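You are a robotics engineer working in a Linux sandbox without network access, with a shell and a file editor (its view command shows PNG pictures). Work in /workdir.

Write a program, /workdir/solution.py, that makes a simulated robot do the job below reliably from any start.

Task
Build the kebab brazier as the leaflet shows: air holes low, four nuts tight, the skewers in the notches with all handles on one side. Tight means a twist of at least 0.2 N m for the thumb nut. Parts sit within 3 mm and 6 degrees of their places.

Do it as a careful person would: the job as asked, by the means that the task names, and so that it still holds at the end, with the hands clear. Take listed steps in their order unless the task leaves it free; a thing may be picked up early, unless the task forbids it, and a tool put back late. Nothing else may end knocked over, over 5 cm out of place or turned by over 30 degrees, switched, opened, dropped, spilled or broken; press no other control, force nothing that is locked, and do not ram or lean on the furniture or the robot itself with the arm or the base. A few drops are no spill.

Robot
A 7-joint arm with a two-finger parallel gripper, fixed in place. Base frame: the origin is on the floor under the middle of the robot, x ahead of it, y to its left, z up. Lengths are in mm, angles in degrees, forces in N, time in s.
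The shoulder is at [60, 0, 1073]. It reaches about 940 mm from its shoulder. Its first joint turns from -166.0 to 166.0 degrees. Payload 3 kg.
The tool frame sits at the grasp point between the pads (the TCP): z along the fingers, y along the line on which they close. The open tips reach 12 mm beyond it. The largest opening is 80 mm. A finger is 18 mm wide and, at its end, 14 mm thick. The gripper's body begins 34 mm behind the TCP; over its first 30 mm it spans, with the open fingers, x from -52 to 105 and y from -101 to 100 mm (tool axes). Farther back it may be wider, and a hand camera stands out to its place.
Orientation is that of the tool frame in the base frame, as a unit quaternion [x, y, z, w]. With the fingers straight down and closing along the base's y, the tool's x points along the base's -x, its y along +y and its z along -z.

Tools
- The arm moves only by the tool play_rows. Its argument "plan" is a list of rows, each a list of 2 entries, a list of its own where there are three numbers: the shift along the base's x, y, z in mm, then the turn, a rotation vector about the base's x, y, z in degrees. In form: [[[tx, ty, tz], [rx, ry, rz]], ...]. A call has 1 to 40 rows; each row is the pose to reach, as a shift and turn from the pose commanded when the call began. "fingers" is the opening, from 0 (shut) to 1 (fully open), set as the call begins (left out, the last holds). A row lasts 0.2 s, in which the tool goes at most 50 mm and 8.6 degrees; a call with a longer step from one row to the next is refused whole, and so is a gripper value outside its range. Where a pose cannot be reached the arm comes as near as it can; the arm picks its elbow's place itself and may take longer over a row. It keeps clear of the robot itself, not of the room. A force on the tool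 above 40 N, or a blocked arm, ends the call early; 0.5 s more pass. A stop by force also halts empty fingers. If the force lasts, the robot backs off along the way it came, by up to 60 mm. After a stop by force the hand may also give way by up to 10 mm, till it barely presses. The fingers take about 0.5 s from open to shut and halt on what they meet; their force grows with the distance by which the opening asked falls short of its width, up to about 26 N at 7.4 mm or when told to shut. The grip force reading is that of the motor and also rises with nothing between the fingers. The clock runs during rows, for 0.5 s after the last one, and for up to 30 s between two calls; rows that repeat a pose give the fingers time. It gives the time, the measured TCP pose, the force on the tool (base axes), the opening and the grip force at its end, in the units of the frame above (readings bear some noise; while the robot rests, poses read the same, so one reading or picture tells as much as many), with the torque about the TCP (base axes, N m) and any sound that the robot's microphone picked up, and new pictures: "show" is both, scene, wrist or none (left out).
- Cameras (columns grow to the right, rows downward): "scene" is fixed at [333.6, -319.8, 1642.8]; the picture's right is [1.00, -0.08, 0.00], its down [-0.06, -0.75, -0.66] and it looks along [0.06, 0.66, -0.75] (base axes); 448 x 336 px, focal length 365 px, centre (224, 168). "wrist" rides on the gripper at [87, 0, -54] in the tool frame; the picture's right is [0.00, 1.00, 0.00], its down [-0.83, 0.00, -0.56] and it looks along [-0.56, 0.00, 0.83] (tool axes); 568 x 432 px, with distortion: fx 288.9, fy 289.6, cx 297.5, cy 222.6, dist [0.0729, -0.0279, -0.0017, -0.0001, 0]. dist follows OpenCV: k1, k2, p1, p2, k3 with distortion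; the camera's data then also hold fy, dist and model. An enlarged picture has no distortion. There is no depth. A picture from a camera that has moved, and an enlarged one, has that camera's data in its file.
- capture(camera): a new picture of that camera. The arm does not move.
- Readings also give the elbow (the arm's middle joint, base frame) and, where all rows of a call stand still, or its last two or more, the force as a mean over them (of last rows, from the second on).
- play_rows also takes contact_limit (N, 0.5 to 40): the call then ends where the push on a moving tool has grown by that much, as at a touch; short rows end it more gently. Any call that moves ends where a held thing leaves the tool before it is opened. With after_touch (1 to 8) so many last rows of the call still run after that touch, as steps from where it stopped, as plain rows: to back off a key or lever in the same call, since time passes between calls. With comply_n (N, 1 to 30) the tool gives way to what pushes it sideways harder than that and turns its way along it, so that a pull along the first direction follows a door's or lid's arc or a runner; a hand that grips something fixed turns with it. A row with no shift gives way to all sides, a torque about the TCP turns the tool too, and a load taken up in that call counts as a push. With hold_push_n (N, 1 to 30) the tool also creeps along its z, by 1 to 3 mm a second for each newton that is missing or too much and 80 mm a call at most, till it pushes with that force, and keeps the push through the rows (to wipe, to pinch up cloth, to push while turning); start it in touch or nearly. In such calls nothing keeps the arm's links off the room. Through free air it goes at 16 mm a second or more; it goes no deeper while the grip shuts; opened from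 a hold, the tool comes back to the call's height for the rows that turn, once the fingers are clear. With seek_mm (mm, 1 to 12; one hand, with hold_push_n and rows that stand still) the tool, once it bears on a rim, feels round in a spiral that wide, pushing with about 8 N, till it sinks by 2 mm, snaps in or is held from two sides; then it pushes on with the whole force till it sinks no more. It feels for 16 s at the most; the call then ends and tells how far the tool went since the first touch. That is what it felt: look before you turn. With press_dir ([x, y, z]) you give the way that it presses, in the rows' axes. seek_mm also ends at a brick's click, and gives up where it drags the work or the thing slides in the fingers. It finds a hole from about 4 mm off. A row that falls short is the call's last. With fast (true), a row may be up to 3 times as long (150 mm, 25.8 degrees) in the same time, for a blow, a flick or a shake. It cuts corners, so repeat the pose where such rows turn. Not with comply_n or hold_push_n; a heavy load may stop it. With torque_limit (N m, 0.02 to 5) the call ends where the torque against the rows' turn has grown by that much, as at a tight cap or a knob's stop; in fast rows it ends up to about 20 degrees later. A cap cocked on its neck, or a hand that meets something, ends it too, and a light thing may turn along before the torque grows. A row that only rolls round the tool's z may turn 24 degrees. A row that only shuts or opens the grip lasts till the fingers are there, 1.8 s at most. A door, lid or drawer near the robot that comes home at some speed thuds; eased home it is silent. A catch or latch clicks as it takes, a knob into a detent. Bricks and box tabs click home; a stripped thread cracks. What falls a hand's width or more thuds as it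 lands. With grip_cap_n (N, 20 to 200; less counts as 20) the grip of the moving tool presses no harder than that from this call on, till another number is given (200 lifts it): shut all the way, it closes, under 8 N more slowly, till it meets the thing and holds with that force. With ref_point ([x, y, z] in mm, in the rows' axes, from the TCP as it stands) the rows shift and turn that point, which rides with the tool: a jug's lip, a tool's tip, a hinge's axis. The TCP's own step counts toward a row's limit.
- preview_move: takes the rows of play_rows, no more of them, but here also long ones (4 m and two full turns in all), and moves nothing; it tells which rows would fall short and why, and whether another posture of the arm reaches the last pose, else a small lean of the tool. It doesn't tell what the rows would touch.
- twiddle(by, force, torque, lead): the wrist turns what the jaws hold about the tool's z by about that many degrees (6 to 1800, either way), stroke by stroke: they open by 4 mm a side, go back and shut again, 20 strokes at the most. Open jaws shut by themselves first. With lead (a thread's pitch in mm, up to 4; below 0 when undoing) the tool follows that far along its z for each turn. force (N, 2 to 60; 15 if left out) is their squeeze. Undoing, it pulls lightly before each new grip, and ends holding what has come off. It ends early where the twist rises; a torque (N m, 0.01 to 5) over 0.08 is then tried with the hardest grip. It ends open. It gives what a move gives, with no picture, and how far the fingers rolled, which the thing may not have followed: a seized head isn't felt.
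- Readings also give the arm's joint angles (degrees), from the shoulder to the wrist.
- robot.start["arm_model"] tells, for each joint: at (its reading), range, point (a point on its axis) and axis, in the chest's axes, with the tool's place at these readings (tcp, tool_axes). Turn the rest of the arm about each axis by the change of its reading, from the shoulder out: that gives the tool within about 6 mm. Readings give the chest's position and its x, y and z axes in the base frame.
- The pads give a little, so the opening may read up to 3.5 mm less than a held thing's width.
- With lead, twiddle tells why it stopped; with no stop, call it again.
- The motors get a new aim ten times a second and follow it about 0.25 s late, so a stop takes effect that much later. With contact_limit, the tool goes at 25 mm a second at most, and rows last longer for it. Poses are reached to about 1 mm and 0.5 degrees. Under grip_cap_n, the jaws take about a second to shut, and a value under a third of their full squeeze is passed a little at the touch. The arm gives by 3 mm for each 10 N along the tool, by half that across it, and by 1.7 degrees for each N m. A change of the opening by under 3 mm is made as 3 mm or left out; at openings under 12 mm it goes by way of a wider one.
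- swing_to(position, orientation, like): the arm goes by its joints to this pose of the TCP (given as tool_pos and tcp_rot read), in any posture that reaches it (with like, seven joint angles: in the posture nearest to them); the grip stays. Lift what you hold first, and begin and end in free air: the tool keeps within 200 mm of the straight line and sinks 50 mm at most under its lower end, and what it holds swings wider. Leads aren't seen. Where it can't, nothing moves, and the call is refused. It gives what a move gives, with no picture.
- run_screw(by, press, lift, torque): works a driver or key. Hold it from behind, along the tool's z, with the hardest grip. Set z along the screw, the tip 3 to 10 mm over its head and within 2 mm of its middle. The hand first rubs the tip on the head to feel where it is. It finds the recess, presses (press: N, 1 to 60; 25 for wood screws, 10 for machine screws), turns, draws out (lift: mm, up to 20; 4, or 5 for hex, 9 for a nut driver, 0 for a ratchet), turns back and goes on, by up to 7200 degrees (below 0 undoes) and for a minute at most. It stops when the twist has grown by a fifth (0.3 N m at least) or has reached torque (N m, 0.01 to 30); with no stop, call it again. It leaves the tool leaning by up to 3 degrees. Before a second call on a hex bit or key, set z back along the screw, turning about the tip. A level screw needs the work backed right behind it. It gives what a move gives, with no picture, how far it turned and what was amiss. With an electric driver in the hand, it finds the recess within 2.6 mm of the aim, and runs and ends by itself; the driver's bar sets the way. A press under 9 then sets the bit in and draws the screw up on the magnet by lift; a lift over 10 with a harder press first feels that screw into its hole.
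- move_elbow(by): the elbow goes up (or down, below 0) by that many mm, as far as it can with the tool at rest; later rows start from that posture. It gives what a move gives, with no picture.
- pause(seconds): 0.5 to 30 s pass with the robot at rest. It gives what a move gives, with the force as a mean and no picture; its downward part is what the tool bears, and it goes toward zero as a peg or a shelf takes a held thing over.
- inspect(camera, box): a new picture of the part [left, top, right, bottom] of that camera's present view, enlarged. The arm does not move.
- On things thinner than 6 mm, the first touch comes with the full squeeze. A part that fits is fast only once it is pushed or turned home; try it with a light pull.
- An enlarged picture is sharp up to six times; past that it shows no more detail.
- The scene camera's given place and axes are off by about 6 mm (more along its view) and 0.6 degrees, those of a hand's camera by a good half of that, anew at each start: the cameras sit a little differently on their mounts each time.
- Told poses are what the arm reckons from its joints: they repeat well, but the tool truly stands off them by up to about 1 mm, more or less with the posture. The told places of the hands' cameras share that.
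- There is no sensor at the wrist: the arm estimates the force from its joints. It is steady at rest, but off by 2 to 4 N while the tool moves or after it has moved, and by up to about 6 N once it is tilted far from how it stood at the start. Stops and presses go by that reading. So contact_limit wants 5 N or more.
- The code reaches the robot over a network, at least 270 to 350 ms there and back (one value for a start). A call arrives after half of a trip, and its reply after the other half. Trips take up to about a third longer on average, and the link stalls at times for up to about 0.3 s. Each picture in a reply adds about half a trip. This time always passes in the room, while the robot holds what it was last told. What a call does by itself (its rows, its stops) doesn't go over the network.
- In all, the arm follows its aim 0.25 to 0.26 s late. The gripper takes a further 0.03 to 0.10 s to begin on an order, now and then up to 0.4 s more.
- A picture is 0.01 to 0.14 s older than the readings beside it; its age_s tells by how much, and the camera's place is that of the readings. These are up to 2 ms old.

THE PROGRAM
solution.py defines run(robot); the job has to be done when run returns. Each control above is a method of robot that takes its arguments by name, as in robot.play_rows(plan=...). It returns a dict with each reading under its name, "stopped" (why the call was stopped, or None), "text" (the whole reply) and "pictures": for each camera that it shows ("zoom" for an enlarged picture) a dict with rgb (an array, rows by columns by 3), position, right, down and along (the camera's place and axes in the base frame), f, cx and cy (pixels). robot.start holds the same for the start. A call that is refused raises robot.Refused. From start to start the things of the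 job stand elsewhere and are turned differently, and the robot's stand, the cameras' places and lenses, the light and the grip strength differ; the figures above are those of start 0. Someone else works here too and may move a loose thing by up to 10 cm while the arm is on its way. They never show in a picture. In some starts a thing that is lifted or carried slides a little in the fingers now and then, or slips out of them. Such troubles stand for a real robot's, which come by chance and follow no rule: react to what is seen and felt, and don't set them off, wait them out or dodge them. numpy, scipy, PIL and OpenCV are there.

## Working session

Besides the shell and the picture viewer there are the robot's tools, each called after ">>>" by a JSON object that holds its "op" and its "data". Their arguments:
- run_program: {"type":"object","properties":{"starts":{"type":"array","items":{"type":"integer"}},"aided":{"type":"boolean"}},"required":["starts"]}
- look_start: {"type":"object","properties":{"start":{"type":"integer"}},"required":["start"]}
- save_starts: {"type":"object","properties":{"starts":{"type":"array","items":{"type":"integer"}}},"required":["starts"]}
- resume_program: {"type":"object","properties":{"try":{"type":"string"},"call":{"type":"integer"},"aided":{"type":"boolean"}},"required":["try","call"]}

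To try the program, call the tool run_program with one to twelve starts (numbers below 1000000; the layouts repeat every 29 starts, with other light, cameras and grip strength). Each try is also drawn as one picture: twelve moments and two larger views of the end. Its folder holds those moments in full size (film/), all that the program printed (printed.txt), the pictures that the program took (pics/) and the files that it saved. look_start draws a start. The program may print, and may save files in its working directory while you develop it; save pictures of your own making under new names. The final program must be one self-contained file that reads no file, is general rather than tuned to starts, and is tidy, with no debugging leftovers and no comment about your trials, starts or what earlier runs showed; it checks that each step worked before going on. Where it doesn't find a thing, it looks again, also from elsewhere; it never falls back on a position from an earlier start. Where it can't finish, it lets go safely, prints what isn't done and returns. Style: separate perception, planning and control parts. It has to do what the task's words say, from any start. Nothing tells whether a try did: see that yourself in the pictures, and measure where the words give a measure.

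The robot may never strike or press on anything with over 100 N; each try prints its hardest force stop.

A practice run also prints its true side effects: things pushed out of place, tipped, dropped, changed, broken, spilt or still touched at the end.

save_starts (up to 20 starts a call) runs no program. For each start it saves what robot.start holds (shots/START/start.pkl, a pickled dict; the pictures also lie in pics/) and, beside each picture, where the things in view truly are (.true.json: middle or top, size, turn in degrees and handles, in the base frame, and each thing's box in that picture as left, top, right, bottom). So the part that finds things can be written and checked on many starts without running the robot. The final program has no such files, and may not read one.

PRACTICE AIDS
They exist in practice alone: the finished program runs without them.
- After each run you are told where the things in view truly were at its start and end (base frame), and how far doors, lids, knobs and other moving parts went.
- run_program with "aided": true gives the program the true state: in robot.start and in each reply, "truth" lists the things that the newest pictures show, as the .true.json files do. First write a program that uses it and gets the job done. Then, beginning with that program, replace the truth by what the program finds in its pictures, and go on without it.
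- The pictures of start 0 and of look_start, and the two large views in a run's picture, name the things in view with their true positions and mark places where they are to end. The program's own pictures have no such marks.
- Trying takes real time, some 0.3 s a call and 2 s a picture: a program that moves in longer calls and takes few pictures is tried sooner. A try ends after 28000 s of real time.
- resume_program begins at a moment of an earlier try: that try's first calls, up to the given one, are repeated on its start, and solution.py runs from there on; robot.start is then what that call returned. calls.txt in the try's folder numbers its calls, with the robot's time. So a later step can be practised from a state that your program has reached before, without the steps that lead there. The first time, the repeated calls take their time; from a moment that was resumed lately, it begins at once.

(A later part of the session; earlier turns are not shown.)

```bash
cd /workdir; sed -n '/PLAN #234/,/PLAN #350/p' runs/027_start3/out.txt | grep -v STOP | cut -c1-150 | head -48; for s in 0 10 18; do sed -n '/PLAN.*grate/,/PLAN.*skewer/p' runs/027_start$s/out.txt | grep -v "STOP\|grasped" | cut -c1-130 | head -34; done
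```

```text
 432 PLAN #234 rail [-267. -157.    0.] -> base [-0. 55. 80.] (x0 z20 y0 r0 p0) cost 2 open 26.0 19.0
 436   see #237 rail 144/145 [0.  0.2 0.  0. ] ERR [-0.6  0.7  0.4] yaw -0.4 tilt 0/0
 438   see #239 rail 197/197 [-0.1  0.2  0.  -0. ] ERR [-0.7  0.5  0.4] yaw -0.4 tilt 0/0
 444   grasped 5.8
 452   base #247 0/0 [0. 0. 0.]
 455   held #249 266/322 [-1.9  0.2  0.9  0.  -0.  -0.1] ERR [-1.4  1.7 -0.5] yaw -0.1 tilt 0/0
 460   lower 6 gap 6.5 F [-2.6  0.7 -3.4] o 5.8 stopped in row 6: the force on
 464   feel [-0.6, 0.6, -7.2]  it sank and bears again, or is held from two sides; 
 467   inspect ERR [  0.5  -0.1 -28.6] yaw 0.1 tilt 0/0
 467   see #255 rail 332/384 [-0.5  0.5  0.  -0. ] ERR [-0.5  0.7  0.4] yaw 0.0 tilt 0/0
 467 PLAN #255 rail [-354. -209.    0.] -> base [ -0. -55.  80.] (x0 z20 y0 r0 p0) cost 2 open 26.0 19.0
 471   see #258 rail 143/145 [ 0.1  0.4  0.  -0. ] ERR [0.  0.6 0.4] yaw -0.3 tilt 0/0
 474   see #260 rail 197/197 [-0.7  0.1  0.  -0. ] ERR [0.5 0.1 0.4] yaw -0.3 tilt 0/0
 480   grasped 5.8
 485   SOUND ['heard: thud']
 485 SETBACK #266 the rail slipped out [307.9 516.3 886.2]
 506   see #279 post 148/200 [-0.  -0.4  0.  -0. ] ERR [-0.8  0.3  0.4] yaw 0.0 tilt 0/0
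 506   see #279 long plate 304/313 [-0.   0.1  0.  -0.1] ERR [-0.4  0.4  0.4] yaw -0.0 tilt 0/0
 506   see #279 short plate 272/287 [-0.   0.   0.   0.3] ERR [0.5 0.6 0.4] yaw 0.2 tilt 0/0
 506   missing []      T notched rail [283. 530. 749.] yaw -45.0 tilt 0
 506 PLAN #279 rail [-224. -113.    0.] -> base [ -0. -55.  80.] (x0 z20 y0 r0 p0) cost 2 open 26.0 19.0
 513   see #282 rail 140/145 [-0.5  0.   0.   0. ] ERR [ 0.3 -0.1  0.4] yaw 0.2 tilt 0/0
 515   see #284 rail 126/198 [ 0.  -3.9  0.   0.1] ERR [ 51.  -50.3   0.4] yaw 0.3 tilt 0/0
 521   grasped 5.8
 528   base #292 0/0 [0. 0. 0.]
 530   held #294 107/330 [-0.5 -0.2  3.6  0.1 -1.3  0. ] ERR [ 48.3 -48.2   4.5] yaw 0.2 tilt 1/2
 534   lower 6 gap 11.4 F [-1.   0.6  1.2] o 5.8 stopped in row 5: the force on
 552   feel [-2.2, 1.8, -1.4] 
 554   held #300 120/329 [ 0.   0.1  3.5  0.  -1.  -0.1] ERR [ 49.2 -48.1   2.5] yaw 0.5 tilt 1/1
 559   lower 6 gap 10.0 F [-1.9 -0.5  0.3] o 5.8 stopped in row 5: the force on
 576   feel [-2.4, 2.4, 0.1] 
 579   held #306 158/333 [ 0.   0.1  3.6  0.1 -0.2  0. ] ERR [ 48.4 -49.    2.8] yaw -0.1 tilt 0/1
 583   lower 6 gap 9.9 F [ 0.1 -1.2 -0.9] o 5.8 stopped in row 5: the force on
 601   feel [-1.8, 1.5, 0.0] 
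 603   held #312 141/324 [-0.2 -0.2  3.  -0.3 -3.  -0.3] ERR [ 48.5 -48.1   3. ] yaw 0.2 tilt 3/1
 608   lower 6 gap 10.3 F [-1.8  0.6 -0.9] o 5.8 stopped in row 4: the force on
 625   feel [-2.2, 1.8, 0.0] 
 628   held #318 141/326 [-0.3 -0.1  2.9 -0.1 -3.4  0.3] ERR [ 48.5 -47.7   3.2] yaw 0.1 tilt 3/1
 632   lower 6 gap 10.0 F [-1.4  1.   0.2] o 5.8 stopped in row 4: the force on
 650   feel [-1.8, 1.9, 0.0] 
 652   held #324 121/323 [-0.6 -0.2  2.4 -0.  -3.8  0. ] ERR [ 47.2 -47.8   4.1] yaw -0.7 tilt 4/1
 657   lower 6 gap 10.0 F [-0.3 -0.8 -0.4] o 5.8 stopped in row 5: the force on
 674   feel [-1.7, 2.2, 0.0] 
 680   held #332 12/330 [ 2.5  0.1  0.1 -0.  -0.1  0. ] ERR [ 39.9 -39.8  41.5] yaw 0.0 tilt 0/33
 688   lower 6 gap 7.3 F [-2.4 -0.7  0.4] o 5.8 stopped in row 18: the force o
 706   feel [-1.6, -2.0, -3.7] 
 709 SETBACK #336 the rail does not go in [482.8 413.1 820.4]
 732   see #350 post 151/197 [ 0.2 -1.4  0.  -1. ] ERR [-0.7  0.6  0.4] yaw -0.8 tilt 0/0
 378 PLAN #207 grate [-316.  -74.    0.] -> base [-0.  0. 18.] (x0 z47 y0 r0 p0) cost 0 open 28.0 21.0
 384   see #210 grate 111/140 [-0.4  0.6  0.  -0.1] ERR [ 1.4 -0.4 -0.9] yaw 0.0 tilt 0/0
 386   see #212 grate 117/162 [1.2 0.3 0.  0. ] ERR [ 0.2  0.  -0.9] yaw 0.1 tilt 0/0
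 399   base #220 0/0 [0. 0. 0.]
 401   held #222 1042/1311 [-0.6 -0.  -1.3  0.2  0.   0. ] ERR [-0.7  0.7  1. ] yaw 0.2 tilt 0/0
 410   lower 6 gap 1.2 F [ 2.2  1.1 -0.9] o 7.6 stopped in row 16: the force o
 414   inspect ERR [ -0.3   0.2 -90.9] yaw 0.1 tilt 0/0
 414   see #227 grate 953/1092 [-1.   0.3  0.   0.1] ERR [-0.7  1.1 -0.9] yaw 0.2 tilt 0/0
 414 PLAN #227 rail [-302. -163.    0.] -> base [-0. 55. 80.] (x0 z20 y0 r0 p0) cost 2 open 26.0 19.0
 418   see #230 rail 133/142 [0.4 0.8 0.  0.1] ERR [-0.4  0.8 -0.4] yaw -0.3 tilt 0/0
 421   see #232 rail 193/193 [ 0.1  0.   0.  -0. ] ERR [-0.5  0.8 -0.4] yaw -0.3 tilt 0/0
 435   base #240 0/0 [0. 0. 0.]
 438   held #242 269/333 [-0.8  0.1  0.4 -0.3  0.5 -0. ] ERR [-0.9  0.8 -0.8] yaw 0.3 tilt 1/0
 442   lower 6 gap 18.2 F [ 2.6  1.  -3.4] o 5.9 stopped in row 4: the force on
 447   feel [-1.3, 1.2, -7.2]  it sank and bears again, or is held from two sides; 
 450   inspect ERR [ -0.4   1.1 -29.4] yaw 0.1 tilt 0/0
 450   see #248 rail 317/372 [-0.8 -0.2  0.   0.1] ERR [-0.1  0.6 -0.4] yaw 0.2 tilt 0/0
 450 PLAN #248 rail [-315. -217.    0.] -> base [ -0. -55.  80.] (x0 z20 y0 r0 p0) cost 2 open 26.0 19.0
 455   see #251 rail 118/143 [ 0.4  0.4  0.  -0. ] ERR [-0.3  0.4 -0.4] yaw -0.4 tilt 0/0
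 457   see #253 rail 194/194 [0.7 0.3 0.  0. ] ERR [-1.   0.7 -0.4] yaw -0.4 tilt 0/0
 471   base #261 0/0 [0. 0. 0.]
 473   held #263 267/333 [0.2 0.  0.2 0.1 0.1 0.1] ERR [-0.6  1.2 -0.7] yaw 0.2 tilt 0/0
 477   lower 6 gap 18.6 F [-0.1 -0.1  0.3] o 5.9 stopped in row 4: the force on
 482   feel [-1.7, -0.6, -7.2]  it sank and bears again, or is held from two sides; 
 485   inspect ERR [ -1.1   1.2 -29.4] yaw 0.1 tilt 0/0
 485   see #269 rail 302/366 [-0.4 -1.4  0.   0.1] ERR [-0.4  0.5 -0.4] yaw 0.1 tilt 0/0
 485 PLAN #269 nut [ 101. -140.    0.] -> base [-115.   55.   86.] (x0 z26 y0 r0 p0) cost 0 open 46.0 39.0
 490   see #272 nut 34/38 [-0.4  0.   0.   0. ] 
 493   see #274 nut 52/54 [-0.1 -0.1  0.   0. ] 
 507   base #282 0/0 [0. 0. 0.]
 509   held #284 115/118 [-0.5  0.  -0.2 -0.1  0.3 -0. ] 
 513   lower 6 gap 12.2 F [1.8 1.4 0.2] o 24.9 stopped in row 4: the force on
 530   feel [-0.7, -0.6, -0.7]  it sank and bears again, or is held from two sides; 
 533   inspect 
 370 PLAN #209 grate [-296.  -91.    0.] -> base [-0. -0. 18.] (x0 z47 y0 r0 p0) cost 0 open 28.0 21.0
 376   see #212 grate 113/143 [-3.5  0.5  0.  -0.1] ERR [ 2.2 -0.4 -0.6] yaw -0.2 tilt 0/0
 378   see #214 grate 173/174 [0.2 0.4 0.  0.1] ERR [ 1.8 -0.5 -0.6] yaw -0.1 tilt 0/0
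 392   base #222 0/0 [0. 0. 0.]
 394   held #224 1106/1325 [-1.3 -0.1 -0.4  0.3  0.3  0.2] ERR [ 1.1 -0.4  0.5] yaw -0.2 tilt 0/0
 403   lower 6 gap 0.3 F [ 2.1  0.  -2.4] o 7.5 stopped in row 17: the force o
 407   inspect ERR [  1.6  -1.1 -90.6] yaw -0.1 tilt 0/0
 407   see #229 grate 1006/1087 [-0.2  0.4  0.  -0. ] ERR [ 0.8 -0.7 -0.6] yaw -0.1 tilt 0/0
 407 PLAN #229 rail [-177. -224.    0.] -> base [-0. 55. 80.] (x0 z20 y0 r0 p0) cost 2 open 26.0 19.0
 411   see #232 rail 121/146 [-0.3  0.9  0.  -0. ] ERR [ 1.6 -0.4 -0.1] yaw -0.2 tilt 0/0
 414   see #234 rail 198/198 [-0.3  0.2  0.   0. ] ERR [ 1.7 -0.8 -0.1] yaw -0.2 tilt 0/0
 427   base #242 0/0 [0. 0. 0.]
 429   held #244 273/325 [-3.1  0.1  0.4  0.  -0.2 -0. ] ERR [-0.7  0.9 -0.6] yaw 0.1 tilt 0/0
 433   lower 6 gap 18.8 F [ 1.2  0.3 -2.8] o 6.0 stopped in row 4: the force on
 438   feel [-1.9, 0.7, -16.0]  it sank and bears again, or is held from two sides; 
 441   inspect ERR [  1.6  -1.3 -29.1] yaw -0.1 tilt 0/0
 441   see #250 rail 326/385 [-0.3 -0.6  0.   0.1] ERR [-0.  -0.5 -0.1] yaw 0.0 tilt 0/0
 441 PLAN #250 rail [-300. -167.    0.] -> base [  0. -55.  80.] (x0 z20 y0 r0 p0) cost 2 open 26.0 19.0
 446   see #253 rail 133/146 [-0.3  0.5  0.   0.1] ERR [ 1.6  0.1 -0.1] yaw 0.3 tilt 0/0
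 448   see #255 rail 198/198 [0.5 0.3 0.  0. ] ERR [ 1.1  0.2 -0.1] yaw 0.3 tilt 0/0
 462   base #263 0/0 [0. 0. 0.]
 464   held #265 266/325 [-2.   0.  -0.2  0.1 -1.1  0.1] ERR [-1.2  1.  -0.5] yaw -0.1 tilt 1/0
 468   lower 6 gap 19.2 F [ 0.4 -0.5 -0.5] o 6.0 stopped in row 4: the force on
 473   feel [-2.1, 0.8, -19.2]  it sank and bears again, or is held from two sides; 
 476   inspect ERR [  0.7   0.  -29.1] yaw -0.1 tilt 0/0
 476   see #271 rail 340/389 [-1.4 -0.3  0.  -0. ] ERR [-0.5 -0.2 -0.1] yaw -0.1 tilt 0/0
 476 PLAN #271 nut [  30. -223.    0.] -> base [-115.   55.   86.] (x0 z26 y0 r0 p0) cost 0 open 46.0 39.0
 480   see #274 nut 32/38 [-0.4 -0.9  0.   0. ] 
 483   see #276 nut 50/54 [0.2 0.2 0.  0. ] 
 496   base #284 0/0 [0. 0. 0.]
 498   held #286 112/120 [ 0.  -0.1  0.3 -0.1 -0.5  0. ] 
 502   lower 6 gap 6.8 F [2.1 0.  1.3] o 25.0 stopped in row 4: the force on
 505   inspect 
 505   see #291 nut 44/58 [0.2 0.1 0.  0. ] 
 499 PLAN #274 grate [-300.  -85.    0.] -> base [ 0.  0. 18.] (x0 z47 y0 r0 p0) cost 0 open 28.0 21.0
 505   see #277 grate 129/143 [1.1 0.2 0.  0.1] ERR [ 9.1 -9.2 -0.3] yaw 0.3 tilt 0/0
 508   see #279 grate 154/165 [-0.3 -0.2  0.  -0.1] ERR [ 9.5 -9.3 -0.3] yaw 0.3 tilt 0/0
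 521   base #287 0/0 [0. 0. 0.]
 523   held #289 1086/1296 [-1.3  0.1 -0.4 -0.2  0.3  0.1] ERR [ 8.1 -8.   0.2] yaw 0.1 tilt 0/0
 532   lower 6 gap 0.4 F [-0.4 -0.1  3.2] o 7.8 
 536   inspect ERR [  8.4  -8.9 -91.3] yaw 0.1 tilt 0/0
 536   see #294 grate 982/1084 [-0.1  0.2  0.   0.1] ERR [ 8.4 -8.7 -0.3] yaw 0.2 tilt 0/0
 536 PLAN #294 rail [-329. -157.    0.] -> base [ 0. 55. 80.] (x0 z20 y0 r0 p0) cost 2 open 26.0 19.0
 541   see #297 rail 144/144 [-0.5  0.   0.   0.1] ERR [ 0.3 -1.   0.2] yaw -0.2 tilt 0/0
 543   see #299 rail 195/195 [-1.1 -0.   0.  -0. ] ERR [ 1.1 -1.8  0.2] yaw -0.3 tilt 0/0
 558   base #307 0/0 [0. 0. 0.]
 560   held #309 275/331 [ 1.7  0.1 -0.   0.  -0.2 -0. ] ERR [ 2.7 -2.4  0. ] yaw 0.1 tilt 0/0
 564   lower 6 gap 19.1 F [-1.  -1.3 -0.3] o 5.9 stopped in row 4: the force on
 570   feel [2.7, -2.5, -12.0]  it sank and bears again, or is held from two sides; 
 572   held #315 277/329 [-0.1  0.   0.3  0.   0.  -0.1] ERR [ 1.9 -2.9 -0.2] yaw 0.2 tilt 0/0
 576   lower 6 gap 18.7 F [ 0.1 -0.5 -0.5] o 5.9 stopped in row 4: the force on
 582   feel [2.0, -1.7, -19.2]  it sank and bears again, or is held from two sides; 
 585   inspect ERR [  2.2  -3.  -28.8] yaw 0.1 tilt 0/0
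 585   see #321 rail 296/376 [-1.6  0.9  0.   0. ] ERR [-0.2  0.8  0.2] yaw 0.1 tilt 0/0
 585 PLAN #321 rail [-316. -234.    0.] -> base [ -0. -55.  80.] (x0 z20 y0 r0 p0) cost 2 open 26.0 19.0
 590   see #324 rail 144/144 [-0.3 -0.1  0.   0.1] ERR [ 0.6 -0.9  0.2] yaw -0.1 tilt 0/0
 592   see #326 rail 195/195 [-0.5  0.2  0.  -0. ] ERR [ 0.7 -1.4  0.2] yaw -0.1 tilt 0/0
 605   base #334 0/0 [0. 0. 0.]
 607   held #336 259/328 [-1.   0.   0.7  0.1 -0.1  0.1] ERR [ 0.1 -0.  -0.2] yaw -0.1 tilt 0/0
 612   lower 6 gap -0.8 F [-1.5 -1.1  3. ] o 5.9 
 615   inspect ERR [  0.5  -0.8 -28.8] yaw 0.1 tilt 0/0
 615   see #341 rail 313/372 [-0.8  0.1  0.  -0.2] ERR [-0.9  0.8  0.2] yaw -0.1 tilt 0/0
 615 PLAN #341 nut [ -99. -209.    0.] -> base [-115.   55.   86.] (x0 z26 y0 r0 p0) cost 0 open 41.0 39.0
 619   see #344 nut 34/39 [0.  0.2 0.  0. ] 
 622   see #346 nut 41/53 [ 0.3 -0.1  0.   0. ] 
 635   base #354 0/0 [0. 0. 0.]
 637   held #356 104/116 [-0.3  0.1  0.5 -0.1  0.4  0. ] 
 641   lower 6 gap 6.4 F [-0.4 -1.1  3.4] o 25.0 stopped in row 4: the force on
```

```bash
cd /workdir; ls; wc -l src/*.py
```

```text
dev
pics
runs
shots
solution.py
src
start0
tmp
   19 src/00_head.py
  176 src/10_geometry.py
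   60 src/15_colours.py
  162 src/20_parts.py
  212 src/30_camera.py
   85 src/35_search.py
   74 src/40_calibration.py
  179 src/45_scene.py
   49 src/47_tracking.py
   83 src/50_kinematics.py
   44 src/55_grips.py
  269 src/60_planner.py
  111 src/70_arm.py
   71 src/75_survey.py
  223 src/80_handler.py
   60 src/90_builder.py
 1877 total
```

```bash
cd /workdir; cat src/00_head.py src/10_geometry.py src/15_colours.py src/20_parts.py
```

```text
"""Builds the kebab brazier of the leaflet. Lengths are in mm, angles in degrees, forces in N."""

from collections import namedtuple
from copy import copy
from itertools import product

import cv2
import numpy as np
from scipy.ndimage import gaussian_filter1d, minimum_filter1d
from scipy.spatial import cKDTree
from scipy.spatial.transform import Rotation


class Setback(Exception):
    """Something did not work out; place is where things may no longer be as they were."""

    def __init__(self, reason, place=None):
        super().__init__(reason)
        self.place = place
# ----------------------------------------------------------------------------
# Geometry: poses are 4 x 4 matrices, shapes are lists of convex vertex sets
# ----------------------------------------------------------------------------

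UP = np.array([0.0, 0.0, 1.0])
CUBE = np.array(list(product((-1.0, 1.0), repeat=3)))


def pose(position=(0, 0, 0), rotation=None):
    result = np.eye(4)
    result[:3, 3] = position
    if rotation is not None:
        result[:3, :3] = rotation
    return result


def shift(x=0.0, y=0.0, z=0.0):
    return pose((x, y, z))


def turn(x=0.0, y=0.0, z=0.0):
    """The pose of a rotation vector in degrees."""
    return pose(rotation=cv2.Rodrigues(np.radians([x, y, z]))[0])


def level_pose(x, y, z, yaw):
    return shift(x, y, z) @ turn(z=yaw)


def nudge(step):
    """The pose of a six-vector: shift in mm, then rotation vector in degrees."""
    return shift(*step[:3]) @ turn(*step[3:6])


def inverse(frame):
    return pose(-frame[:3, :3].T @ frame[:3, 3], frame[:3, :3].T)


def transform(frame, points):
    return np.asarray(points, float) @ frame[:3, :3].T + frame[:3, 3]


def rotation_between(start, end):
    """Rotation vector in degrees, base axes, that takes one pose's axes to the other's."""
    return np.degrees(cv2.Rodrigues(end[:3, :3] @ start[:3, :3].T)[0][:, 0])


def distance(first, second):
    return float(np.linalg.norm(first[:3, 3] - second[:3, 3]))


def angle(first, second):
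    return float(np.linalg.norm(rotation_between(first, second)))


def blend(start, end, share):
    rotation = turn(*(rotation_between(start, end) * share))[:3, :3] @ start[:3, :3]
    return pose(start[:3, 3] + (end[:3, 3] - start[:3, 3]) * share, rotation)


def bearing(vector):
    return float(np.degrees(np.arctan2(vector[1], vector[0])))


def yaw_of(frame):
    return bearing(frame[:3, 0])


def tilt_of(frame):
    return float(np.degrees(np.arccos(np.clip(frame[2, 2], -1, 1))))


def heading(degrees):
    return np.array([np.cos(np.radians(degrees)), np.sin(np.radians(degrees)), 0.0])


def wrap(degrees, period=360.0):
    return (degrees + period / 2) % period - period / 2


def unit(vector):
    return vector / (np.linalg.norm(vector, axis=-1, keepdims=True) + 1e-12)


def downward(position, yaw, pitch=0.0, roll=0.0):
    """Tool pose with the fingers down and the camera toward yaw; pitch raises the camera."""
    return level_pose(*position, yaw) @ turn(x=180) @ turn(x=roll) @ turn(y=pitch)


def box(xs, ys, zs):
    return np.array([(x, y, z) for x in xs for y in ys for z in zs], float)


def lathe(*rings, centre=(0, 0), sides=24):
    """A convex solid of revolution about z, from (radius, z) rings."""
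    angles = np.arange(sides) * 2 * np.pi / sides
    return np.vstack([np.c_[centre[0] + radius * np.cos(angles), centre[1] + radius * np.sin(angles),
                            np.full(sides, z)] for radius, z in rings])


def placed(frame, shape):
    return [transform(frame, piece) for piece in shape]


def both(value):
    return (-value, value)


def spaced(low, high, step):
    return np.linspace(low, high, int(np.ceil(abs(high - low) / step - 1e-6)) + 1)


class Solid:
    """A union of boxes, for telling what touches and what hides a point."""

    def __init__(self, frames, halves):
        self.frames = np.reshape(frames, (-1, 4, 4))
        self.halves = np.reshape(halves, (-1, 3))

    @classmethod
    def of(cls, *extents):
        extents = np.array(extents, float)
        return cls([pose(extent.mean(1)) for extent in extents], np.ptp(extents, axis=2) / 2)

    @classmethod
    def union(cls, solids):
        solids = [cls([], []), *solids]
        return cls(np.vstack([solid.frames for solid in solids]), np.vstack([solid.halves for solid in solids]))

    def __add__(self, other):
        return Solid.union([self, other])

    def at(self, frame):
        return Solid(frame @ self.frames, self.halves)

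    def grown(self, margin):
        return Solid(self.frames, np.maximum(self.halves + margin, 0))

    def local(self, points):
        return (np.reshape(points, (1, -1, 3)) - self.frames[:, None, :3, 3]) @ self.frames[:, :3, :3]

    def corners(self):
        return list((CUBE * self.halves[:, None]) @ self.frames[:, :3, :3].swapaxes(1, 2) + self.frames[:, None, :3, 3])

    def skin(self, step):
        """Points all over the surface."""
        points = []
        for frame, half in zip(self.frames, self.halves):
            lines = [spaced(-size, size, step) for size in half]
            for axis in range(3):
                points.append(transform(frame, box(*lines[:axis], both(half[axis]), *lines[axis + 1:])))
        return np.unique(np.round(np.vstack(points), 2), axis=0)

    def gap(self, columns):
        """The least distance to any of the points (3 x n); below 0 if one lies inside."""
        axes = self.frames[:, :3, :3].swapaxes(1, 2)
        beyond = np.abs(axes @ columns - axes @ self.frames[:, :3, 3:]) - self.halves[:, :, None]
        depth = beyond.max(1).min(initial=np.inf)
        return float(depth if depth <= 0 else np.sqrt((np.maximum(beyond, 0) ** 2).sum(1).min(initial=np.inf)))

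    def contains(self, points):
        return np.any(np.all(np.abs(self.local(points)) <= self.halves[:, None], axis=2), axis=0)

    def hides(self, eye, points, margin=0.0):
        start = self.local(eye)
        way = self.local(points) - start + 1e-9
        reach = (self.halves[:, None] + margin) / np.abs(way)
        enter, leave = (-start / way - reach).max(2), (-start / way + reach).min(2)
        return np.any((enter < leave) & (enter < 1) & (leave > 0), axis=0)


NOTHING = Solid.union([])


def lowest(solid):
    return np.vstack(solid.corners())[:, 2].min()
# ----------------------------------------------------------------------------
# Colours, in pictures that are balanced to make the table a neutral 1
# ----------------------------------------------------------------------------

Colour = namedtuple("Colour", "likeness contrast")


def ramp(value, none, full):
    return np.clip((value - none) / (full - none), 0, 1)


def excess(rgb, first, second):
    return (rgb[..., first] - rgb[..., second]) / (rgb[..., first] + rgb[..., second] + 0.08)


def tinted(rgb, lowest, highest, strength):
    """Likeness to a warm colour whose hue (0 red, 90 yellow) lies in a range."""
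    reddish, yellowish = excess(rgb, 0, 1), excess(rgb, 1, 2)
    hue = np.degrees(np.arctan2(yellowish, reddish))
    return (ramp(np.hypot(reddish, yellowish), 0.6 * strength, strength)
            * ramp(hue, lowest - 4, lowest + 4) * ramp(hue, highest + 4, highest - 4))


def logarithm(rgb):
    return np.log(np.maximum(rgb, 0) + 0.05)


def darkness(rgb):
    return -logarithm(rgb.mean(-1)) / 1.4


def gleam(rgb):
    """Likeness to a thin line that is colder and lighter than both its sides."""
    return ramp(cv2.morphologyEx(excess(rgb, 2, 0) - 0.3 * darkness(rgb), cv2.MORPH_TOPHAT, np.ones((9, 9))), 0.03, 0.15)


def glinting(measure):
    """A measure with the pale highlights in it filled in."""
    disc = cv2.getStructuringElement(cv2.MORPH_ELLIPSE, (15, 15))

    def filled(rgb):
        plain = measure(rgb).astype(np.float32)
        return plain + ramp(rgb.mean(-1), 0.9, 1.1) * (cv2.morphologyEx(plain, cv2.MORPH_CLOSE, disc) - plain)

    return filled


BLACK = Colour(lambda rgb: ramp(rgb.mean(-1), 0.62, 0.45) * ramp(excess(rgb, 0, 2), 0.15, 0.05), darkness)
IRON = Colour(BLACK.likeness, lambda rgb: 3 * excess(rgb, 2, 0) + 0.3 * darkness(rgb))
SHEEN = Colour(None, lambda rgb: -2 * darkness(rgb))
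INK = Colour(lambda rgb: ramp(rgb.mean(-1), 0.75, 0.5), darkness)
RED = Colour(lambda rgb: tinted(rgb, -40, 30, 0.3), lambda rgb: 2 * excess(rgb, 0, 1))
BROWN = Colour(lambda rgb: tinted(rgb, 33, 60, 0.2), lambda rgb: 2.5 * excess(rgb, 0, 1) + 0.5 * darkness(rgb))
WOOD = Colour(lambda rgb: tinted(rgb, 50, 82, 0.22), lambda rgb: 1.8 * excess(rgb, 0, 2) + 0.3 * darkness(rgb))
BRASS = Colour(glinting(lambda rgb: tinted(rgb, 72, 100, 0.2)),
               glinting(lambda rgb: 0.7 * np.tanh(4 * excess(rgb, 1, 2))))
STEEL = Colour(lambda rgb: ramp(excess(rgb, 2, 0), 0.02, 0.06) * ramp(rgb.mean(-1), 0.3, 0.45),
               lambda rgb: 2.5 * excess(rgb, 2, 0))
GLEAM = Colour(gleam, STEEL.contrast)
MIRROR = Colour(None, None)
# ----------------------------------------------------------------------------
# The things of the job. Each has its origin under its middle and x along its length.
# ----------------------------------------------------------------------------

Feature = namedtuple("Feature", "shape colour")
Patch = namedtuple("Patch", "solid colour")
CORNERS = [(1, 1), (-1, 1), (-1, -1), (1, -1)]
ROD_X, ROD_Y, ROD_TOP = 115.0, 55.0, 100.0
FLOOR = 18.0
WALL = 62.0
NOTCH_PITCH = 38.0
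SLOT_PITCH = 42.0
NUT_TRAVEL = 6.8


class Kind:
    """What one kind of thing takes up, and what shows of it: features over the table, details over the base."""

    def __init__(self, name, solid, features, patches, folds=2, stances=(np.eye(4),), details=None):
        self.name = name
        self.solid = solid
        self.features = features
        self.details = details or features
        self.patches = patches
        self.folds = folds
        self.stances = list(stances)
        corners = np.vstack(solid.corners())
        self.middle = (corners.min(0) + corners.max(0)) / 2
        self.size = np.ptp(corners, axis=0)
        self.skin = solid.skin(10.0 if self.size.max() > 300 else 5.0)

    def twins(self, frame):
        """The poses in which the thing looks the same."""
        return [frame @ turn(z=360 * index / self.folds) for index in range(self.folds)]


class Thing:
    """One thing; its carrier is the base or the rack, if it sits in one of them."""

    def __init__(self, kind, frame, carrier=None):
        self.kind = kind
        self.pose = self.home = frame
        self.carrier = carrier

    @property
    def centre(self):
        return transform(self.pose, self.kind.middle)

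    @property
    def solid(self):
        return self.kind.solid.at(self.pose)

    @property
    def skin(self):
        return transform(self.pose, self.kind.skin)


def base_kind():
    tray = Solid.of((both(130.6), both(71), (13.7, 23.5)))
    rods = Solid.of(*[((ROD_X * x - 3, ROD_X * x + 3), (ROD_Y * y - 3, ROD_Y * y + 3), (FLOOR, ROD_TOP))
                      for x, y in CORNERS])
    return Kind("base", tray + rods, [Feature(tray.corners(), BLACK)], [Patch(tray, BLACK)])


def post_kind():
    tops = [box((3.5, 9.7), (3.5, 9.7), [WALL]) * (x, y, 1) for x, y in CORNERS]
    block = np.vstack([box((5, 8.45), (5, 8.45), [0]), box((2.5, 10.95), (2.5, 10.95), (2.5, 59)), tops[0]])
    sides = Feature([block * (x, y, 1) for x, y in CORNERS] + [lathe((5.7, 0), (5.7, 61))], RED)
    solid = Solid.of((both(11), both(11), (0, WALL)))
    return Kind("post", solid, [sides], [Patch(solid, RED)], folds=4, details=[sides, Feature(tops, MIRROR)])


def plate_kind(name, length):
    solid = Solid.of((both(length / 2), both(1.25), (0, 60)))
    edge = box(both(length / 2), both(1.25), (59.9, 60))
    sheet = np.vstack([box(both(length / 2), both(1.25), (5, 60)), box(both(length / 2 - 2.5), both(1.25), [0])])
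    return Kind(name, solid, [Feature([edge], STEEL), Feature([edge], MIRROR)], [Patch(solid, STEEL)],
                details=[Feature([edge], MIRROR), Feature([sheet], MIRROR)])


def grate_kind():
    bars = Solid.of((both(100), both(42), (0, 12)))
    handle = Solid.of((both(34), both(4), (12, 51)))
    tops = [box((x - 2, x + 2), both(37.5), [12]) for x in range(-84, 85, 12)]
    return Kind("grate", bars + handle, [Feature(bars.corners(), IRON)], [Patch(bars, BLACK)],
                details=[Feature(tops, SHEEN), Feature(bars.corners(), MIRROR)])


def rail_kind():
    bar = Solid.of((both(127), both(11), (0, 6)))
    ends = np.r_[-102.5, NOTCH_PITCH * np.arange(-2, 3), 102.5]
    teeth = [np.vstack([box((left + 3.5, right - 3.5), both(3), (6, 13)), box((left + 7.5, right - 7.5), both(3), [18])])
             for left, right in zip(ends, ends[1:])]
    return Kind("rail", bar + Solid.of((both(99), both(3), (6, 18))), [Feature(bar.corners() + teeth, BLACK)],
                [Patch(bar, BLACK)], details=[Feature(bar.corners(), MIRROR), Feature(teeth, SHEEN)])


def nut_kind():
    shape = [lathe((13.4, 14.5), (13.4, 24.7), (11, 26)), lathe((6.8, 0), (6.8, 15)), lathe((9, 0), (6.8, 4.5))]
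    head = Solid.of((both(13.5), both(8), (14.5, 26)), (both(8), both(13.5), (14.5, 26)))
    return Kind("nut", head + Solid.of((both(8), both(8), (0, 14.5))), [Feature(shape, BRASS)],
                [Patch(head, BRASS)], folds=24, details=[Feature(shape, MIRROR)])


def skewer_kind():
    """Unlike the others, a skewer has its origin on its axis. The point is at +x."""
    handle = Solid.of(((-120, -56), both(8), both(8)))
    blade = Solid.of(((-56, 120), both(2.5), both(2.5)))
    grip = transform(turn(y=90), lathe((6, -120), (8, -113.5), (8, -60.5), (7, -56)))
    steel = np.vstack([box((-56, 108), both(2.5), both(2.5)), [(120, 0, 0)]])
    stances = [shift(-90, 0, height) @ turn(y=dip) @ shift(90) for height, dip in ((9, 1.9), (24.5, 0), (13, -12))]
    return Kind("skewer", handle + blade, [Feature([grip], BROWN), Feature([steel], MIRROR)],
                [Patch(handle, BROWN)], 1, stances)


def rack_kind():
    bars = Solid.of(*[(both(114), (SLOT_PITCH * slot + side * 2.1, SLOT_PITCH * slot + side * 12)[::side], (0, 22))
                      for slot in (-1, 0, 1) for side in (-1, 1)])
    whole = Solid.of((both(114), both(54), (0, 22)))
    middle_plate = Solid.of((both(108), both(1.5), (64, 65)))
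    return Kind("rack", bars + Solid.of((both(114), both(54), (0, 5))), [Feature(whole.corners(), WOOD)],
                [Patch(whole, WOOD), Patch(middle_plate, GLEAM)])


def rest_kind():
    bars = Solid.of(*[(both(104), (55 * side - 7, 55 * side + 7), (0, 22)) for side in (-1, 1)],
                    *[((86 * side - 7, 86 * side + 7), both(48), (0, 10)) for side in (-1, 1)])
    return Kind("skewer rest", bars, [Feature(bars.corners(), WOOD)], [Patch(bars, WOOD)])


def leaflet_kind():
    lean = turn(x=60)
    sheet = Solid.of((both(214), (0, 305), (-4, 0))).at(lean)
    figures = Solid.of(((65, 140), (33, 75), (0, 0)), ((-147, -57), (25, 80), (0, 0))).at(lean)
    face = transform(lean, box(both(214), (0, 305), [0]))
    return Kind("leaflet", sheet, [Feature([face], MIRROR)], [Patch(figures, INK)], folds=1)


BASE, POST, GRATE, RAIL, NUT, SKEWER = base_kind(), post_kind(), grate_kind(), rail_kind(), nut_kind(), skewer_kind()
LONG_PLATE, SHORT_PLATE = plate_kind("long plate", 216), plate_kind("short plate", 96)
PLATES = (LONG_PLATE, SHORT_PLATE)
RACK, REST, LEAFLET = rack_kind(), rest_kind(), leaflet_kind()
RACK_LOAD = [(LONG_PLATE, shift(0, 0, 5)), (LONG_PLATE, shift(0, SLOT_PITCH, 5)),
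             (SHORT_PLATE, shift(-64, -SLOT_PITCH, 5)), (SHORT_PLATE, shift(64, -SLOT_PITCH, 5))]


def pad_solid(opening):
    return Solid.of(*[(both(9), (side * opening / 2, side * (opening / 2 + 9.1))[::side], (-4.7, 10.05))
                      for side in (-1, 1)])


def finger_solid(opening):
    half = opening / 2
    return Solid.of(*[extent for side in (-1, 1) for extent in (
        (both(9), (side * half, side * (half + 14))[::side], (-5, 12)),
        (both(9), (side * (half + 5), side * (half + 21))[::side], (-15, -5)),
        (both(10), (side * (half + 5), side * (half + 26))[::side], (-34, -15)))])


HAND_BODY = Solid.of((both(24), both(101), (-50, -34)), (both(32), both(101), (-105, -50)),
                     ((-52, -30), both(16), (-72, -35)), ((72, 110), both(16), (-80, -46)),
                     ((30, 80), both(10), (-95, -60)), (both(55), both(55), (-260, -105)))
```

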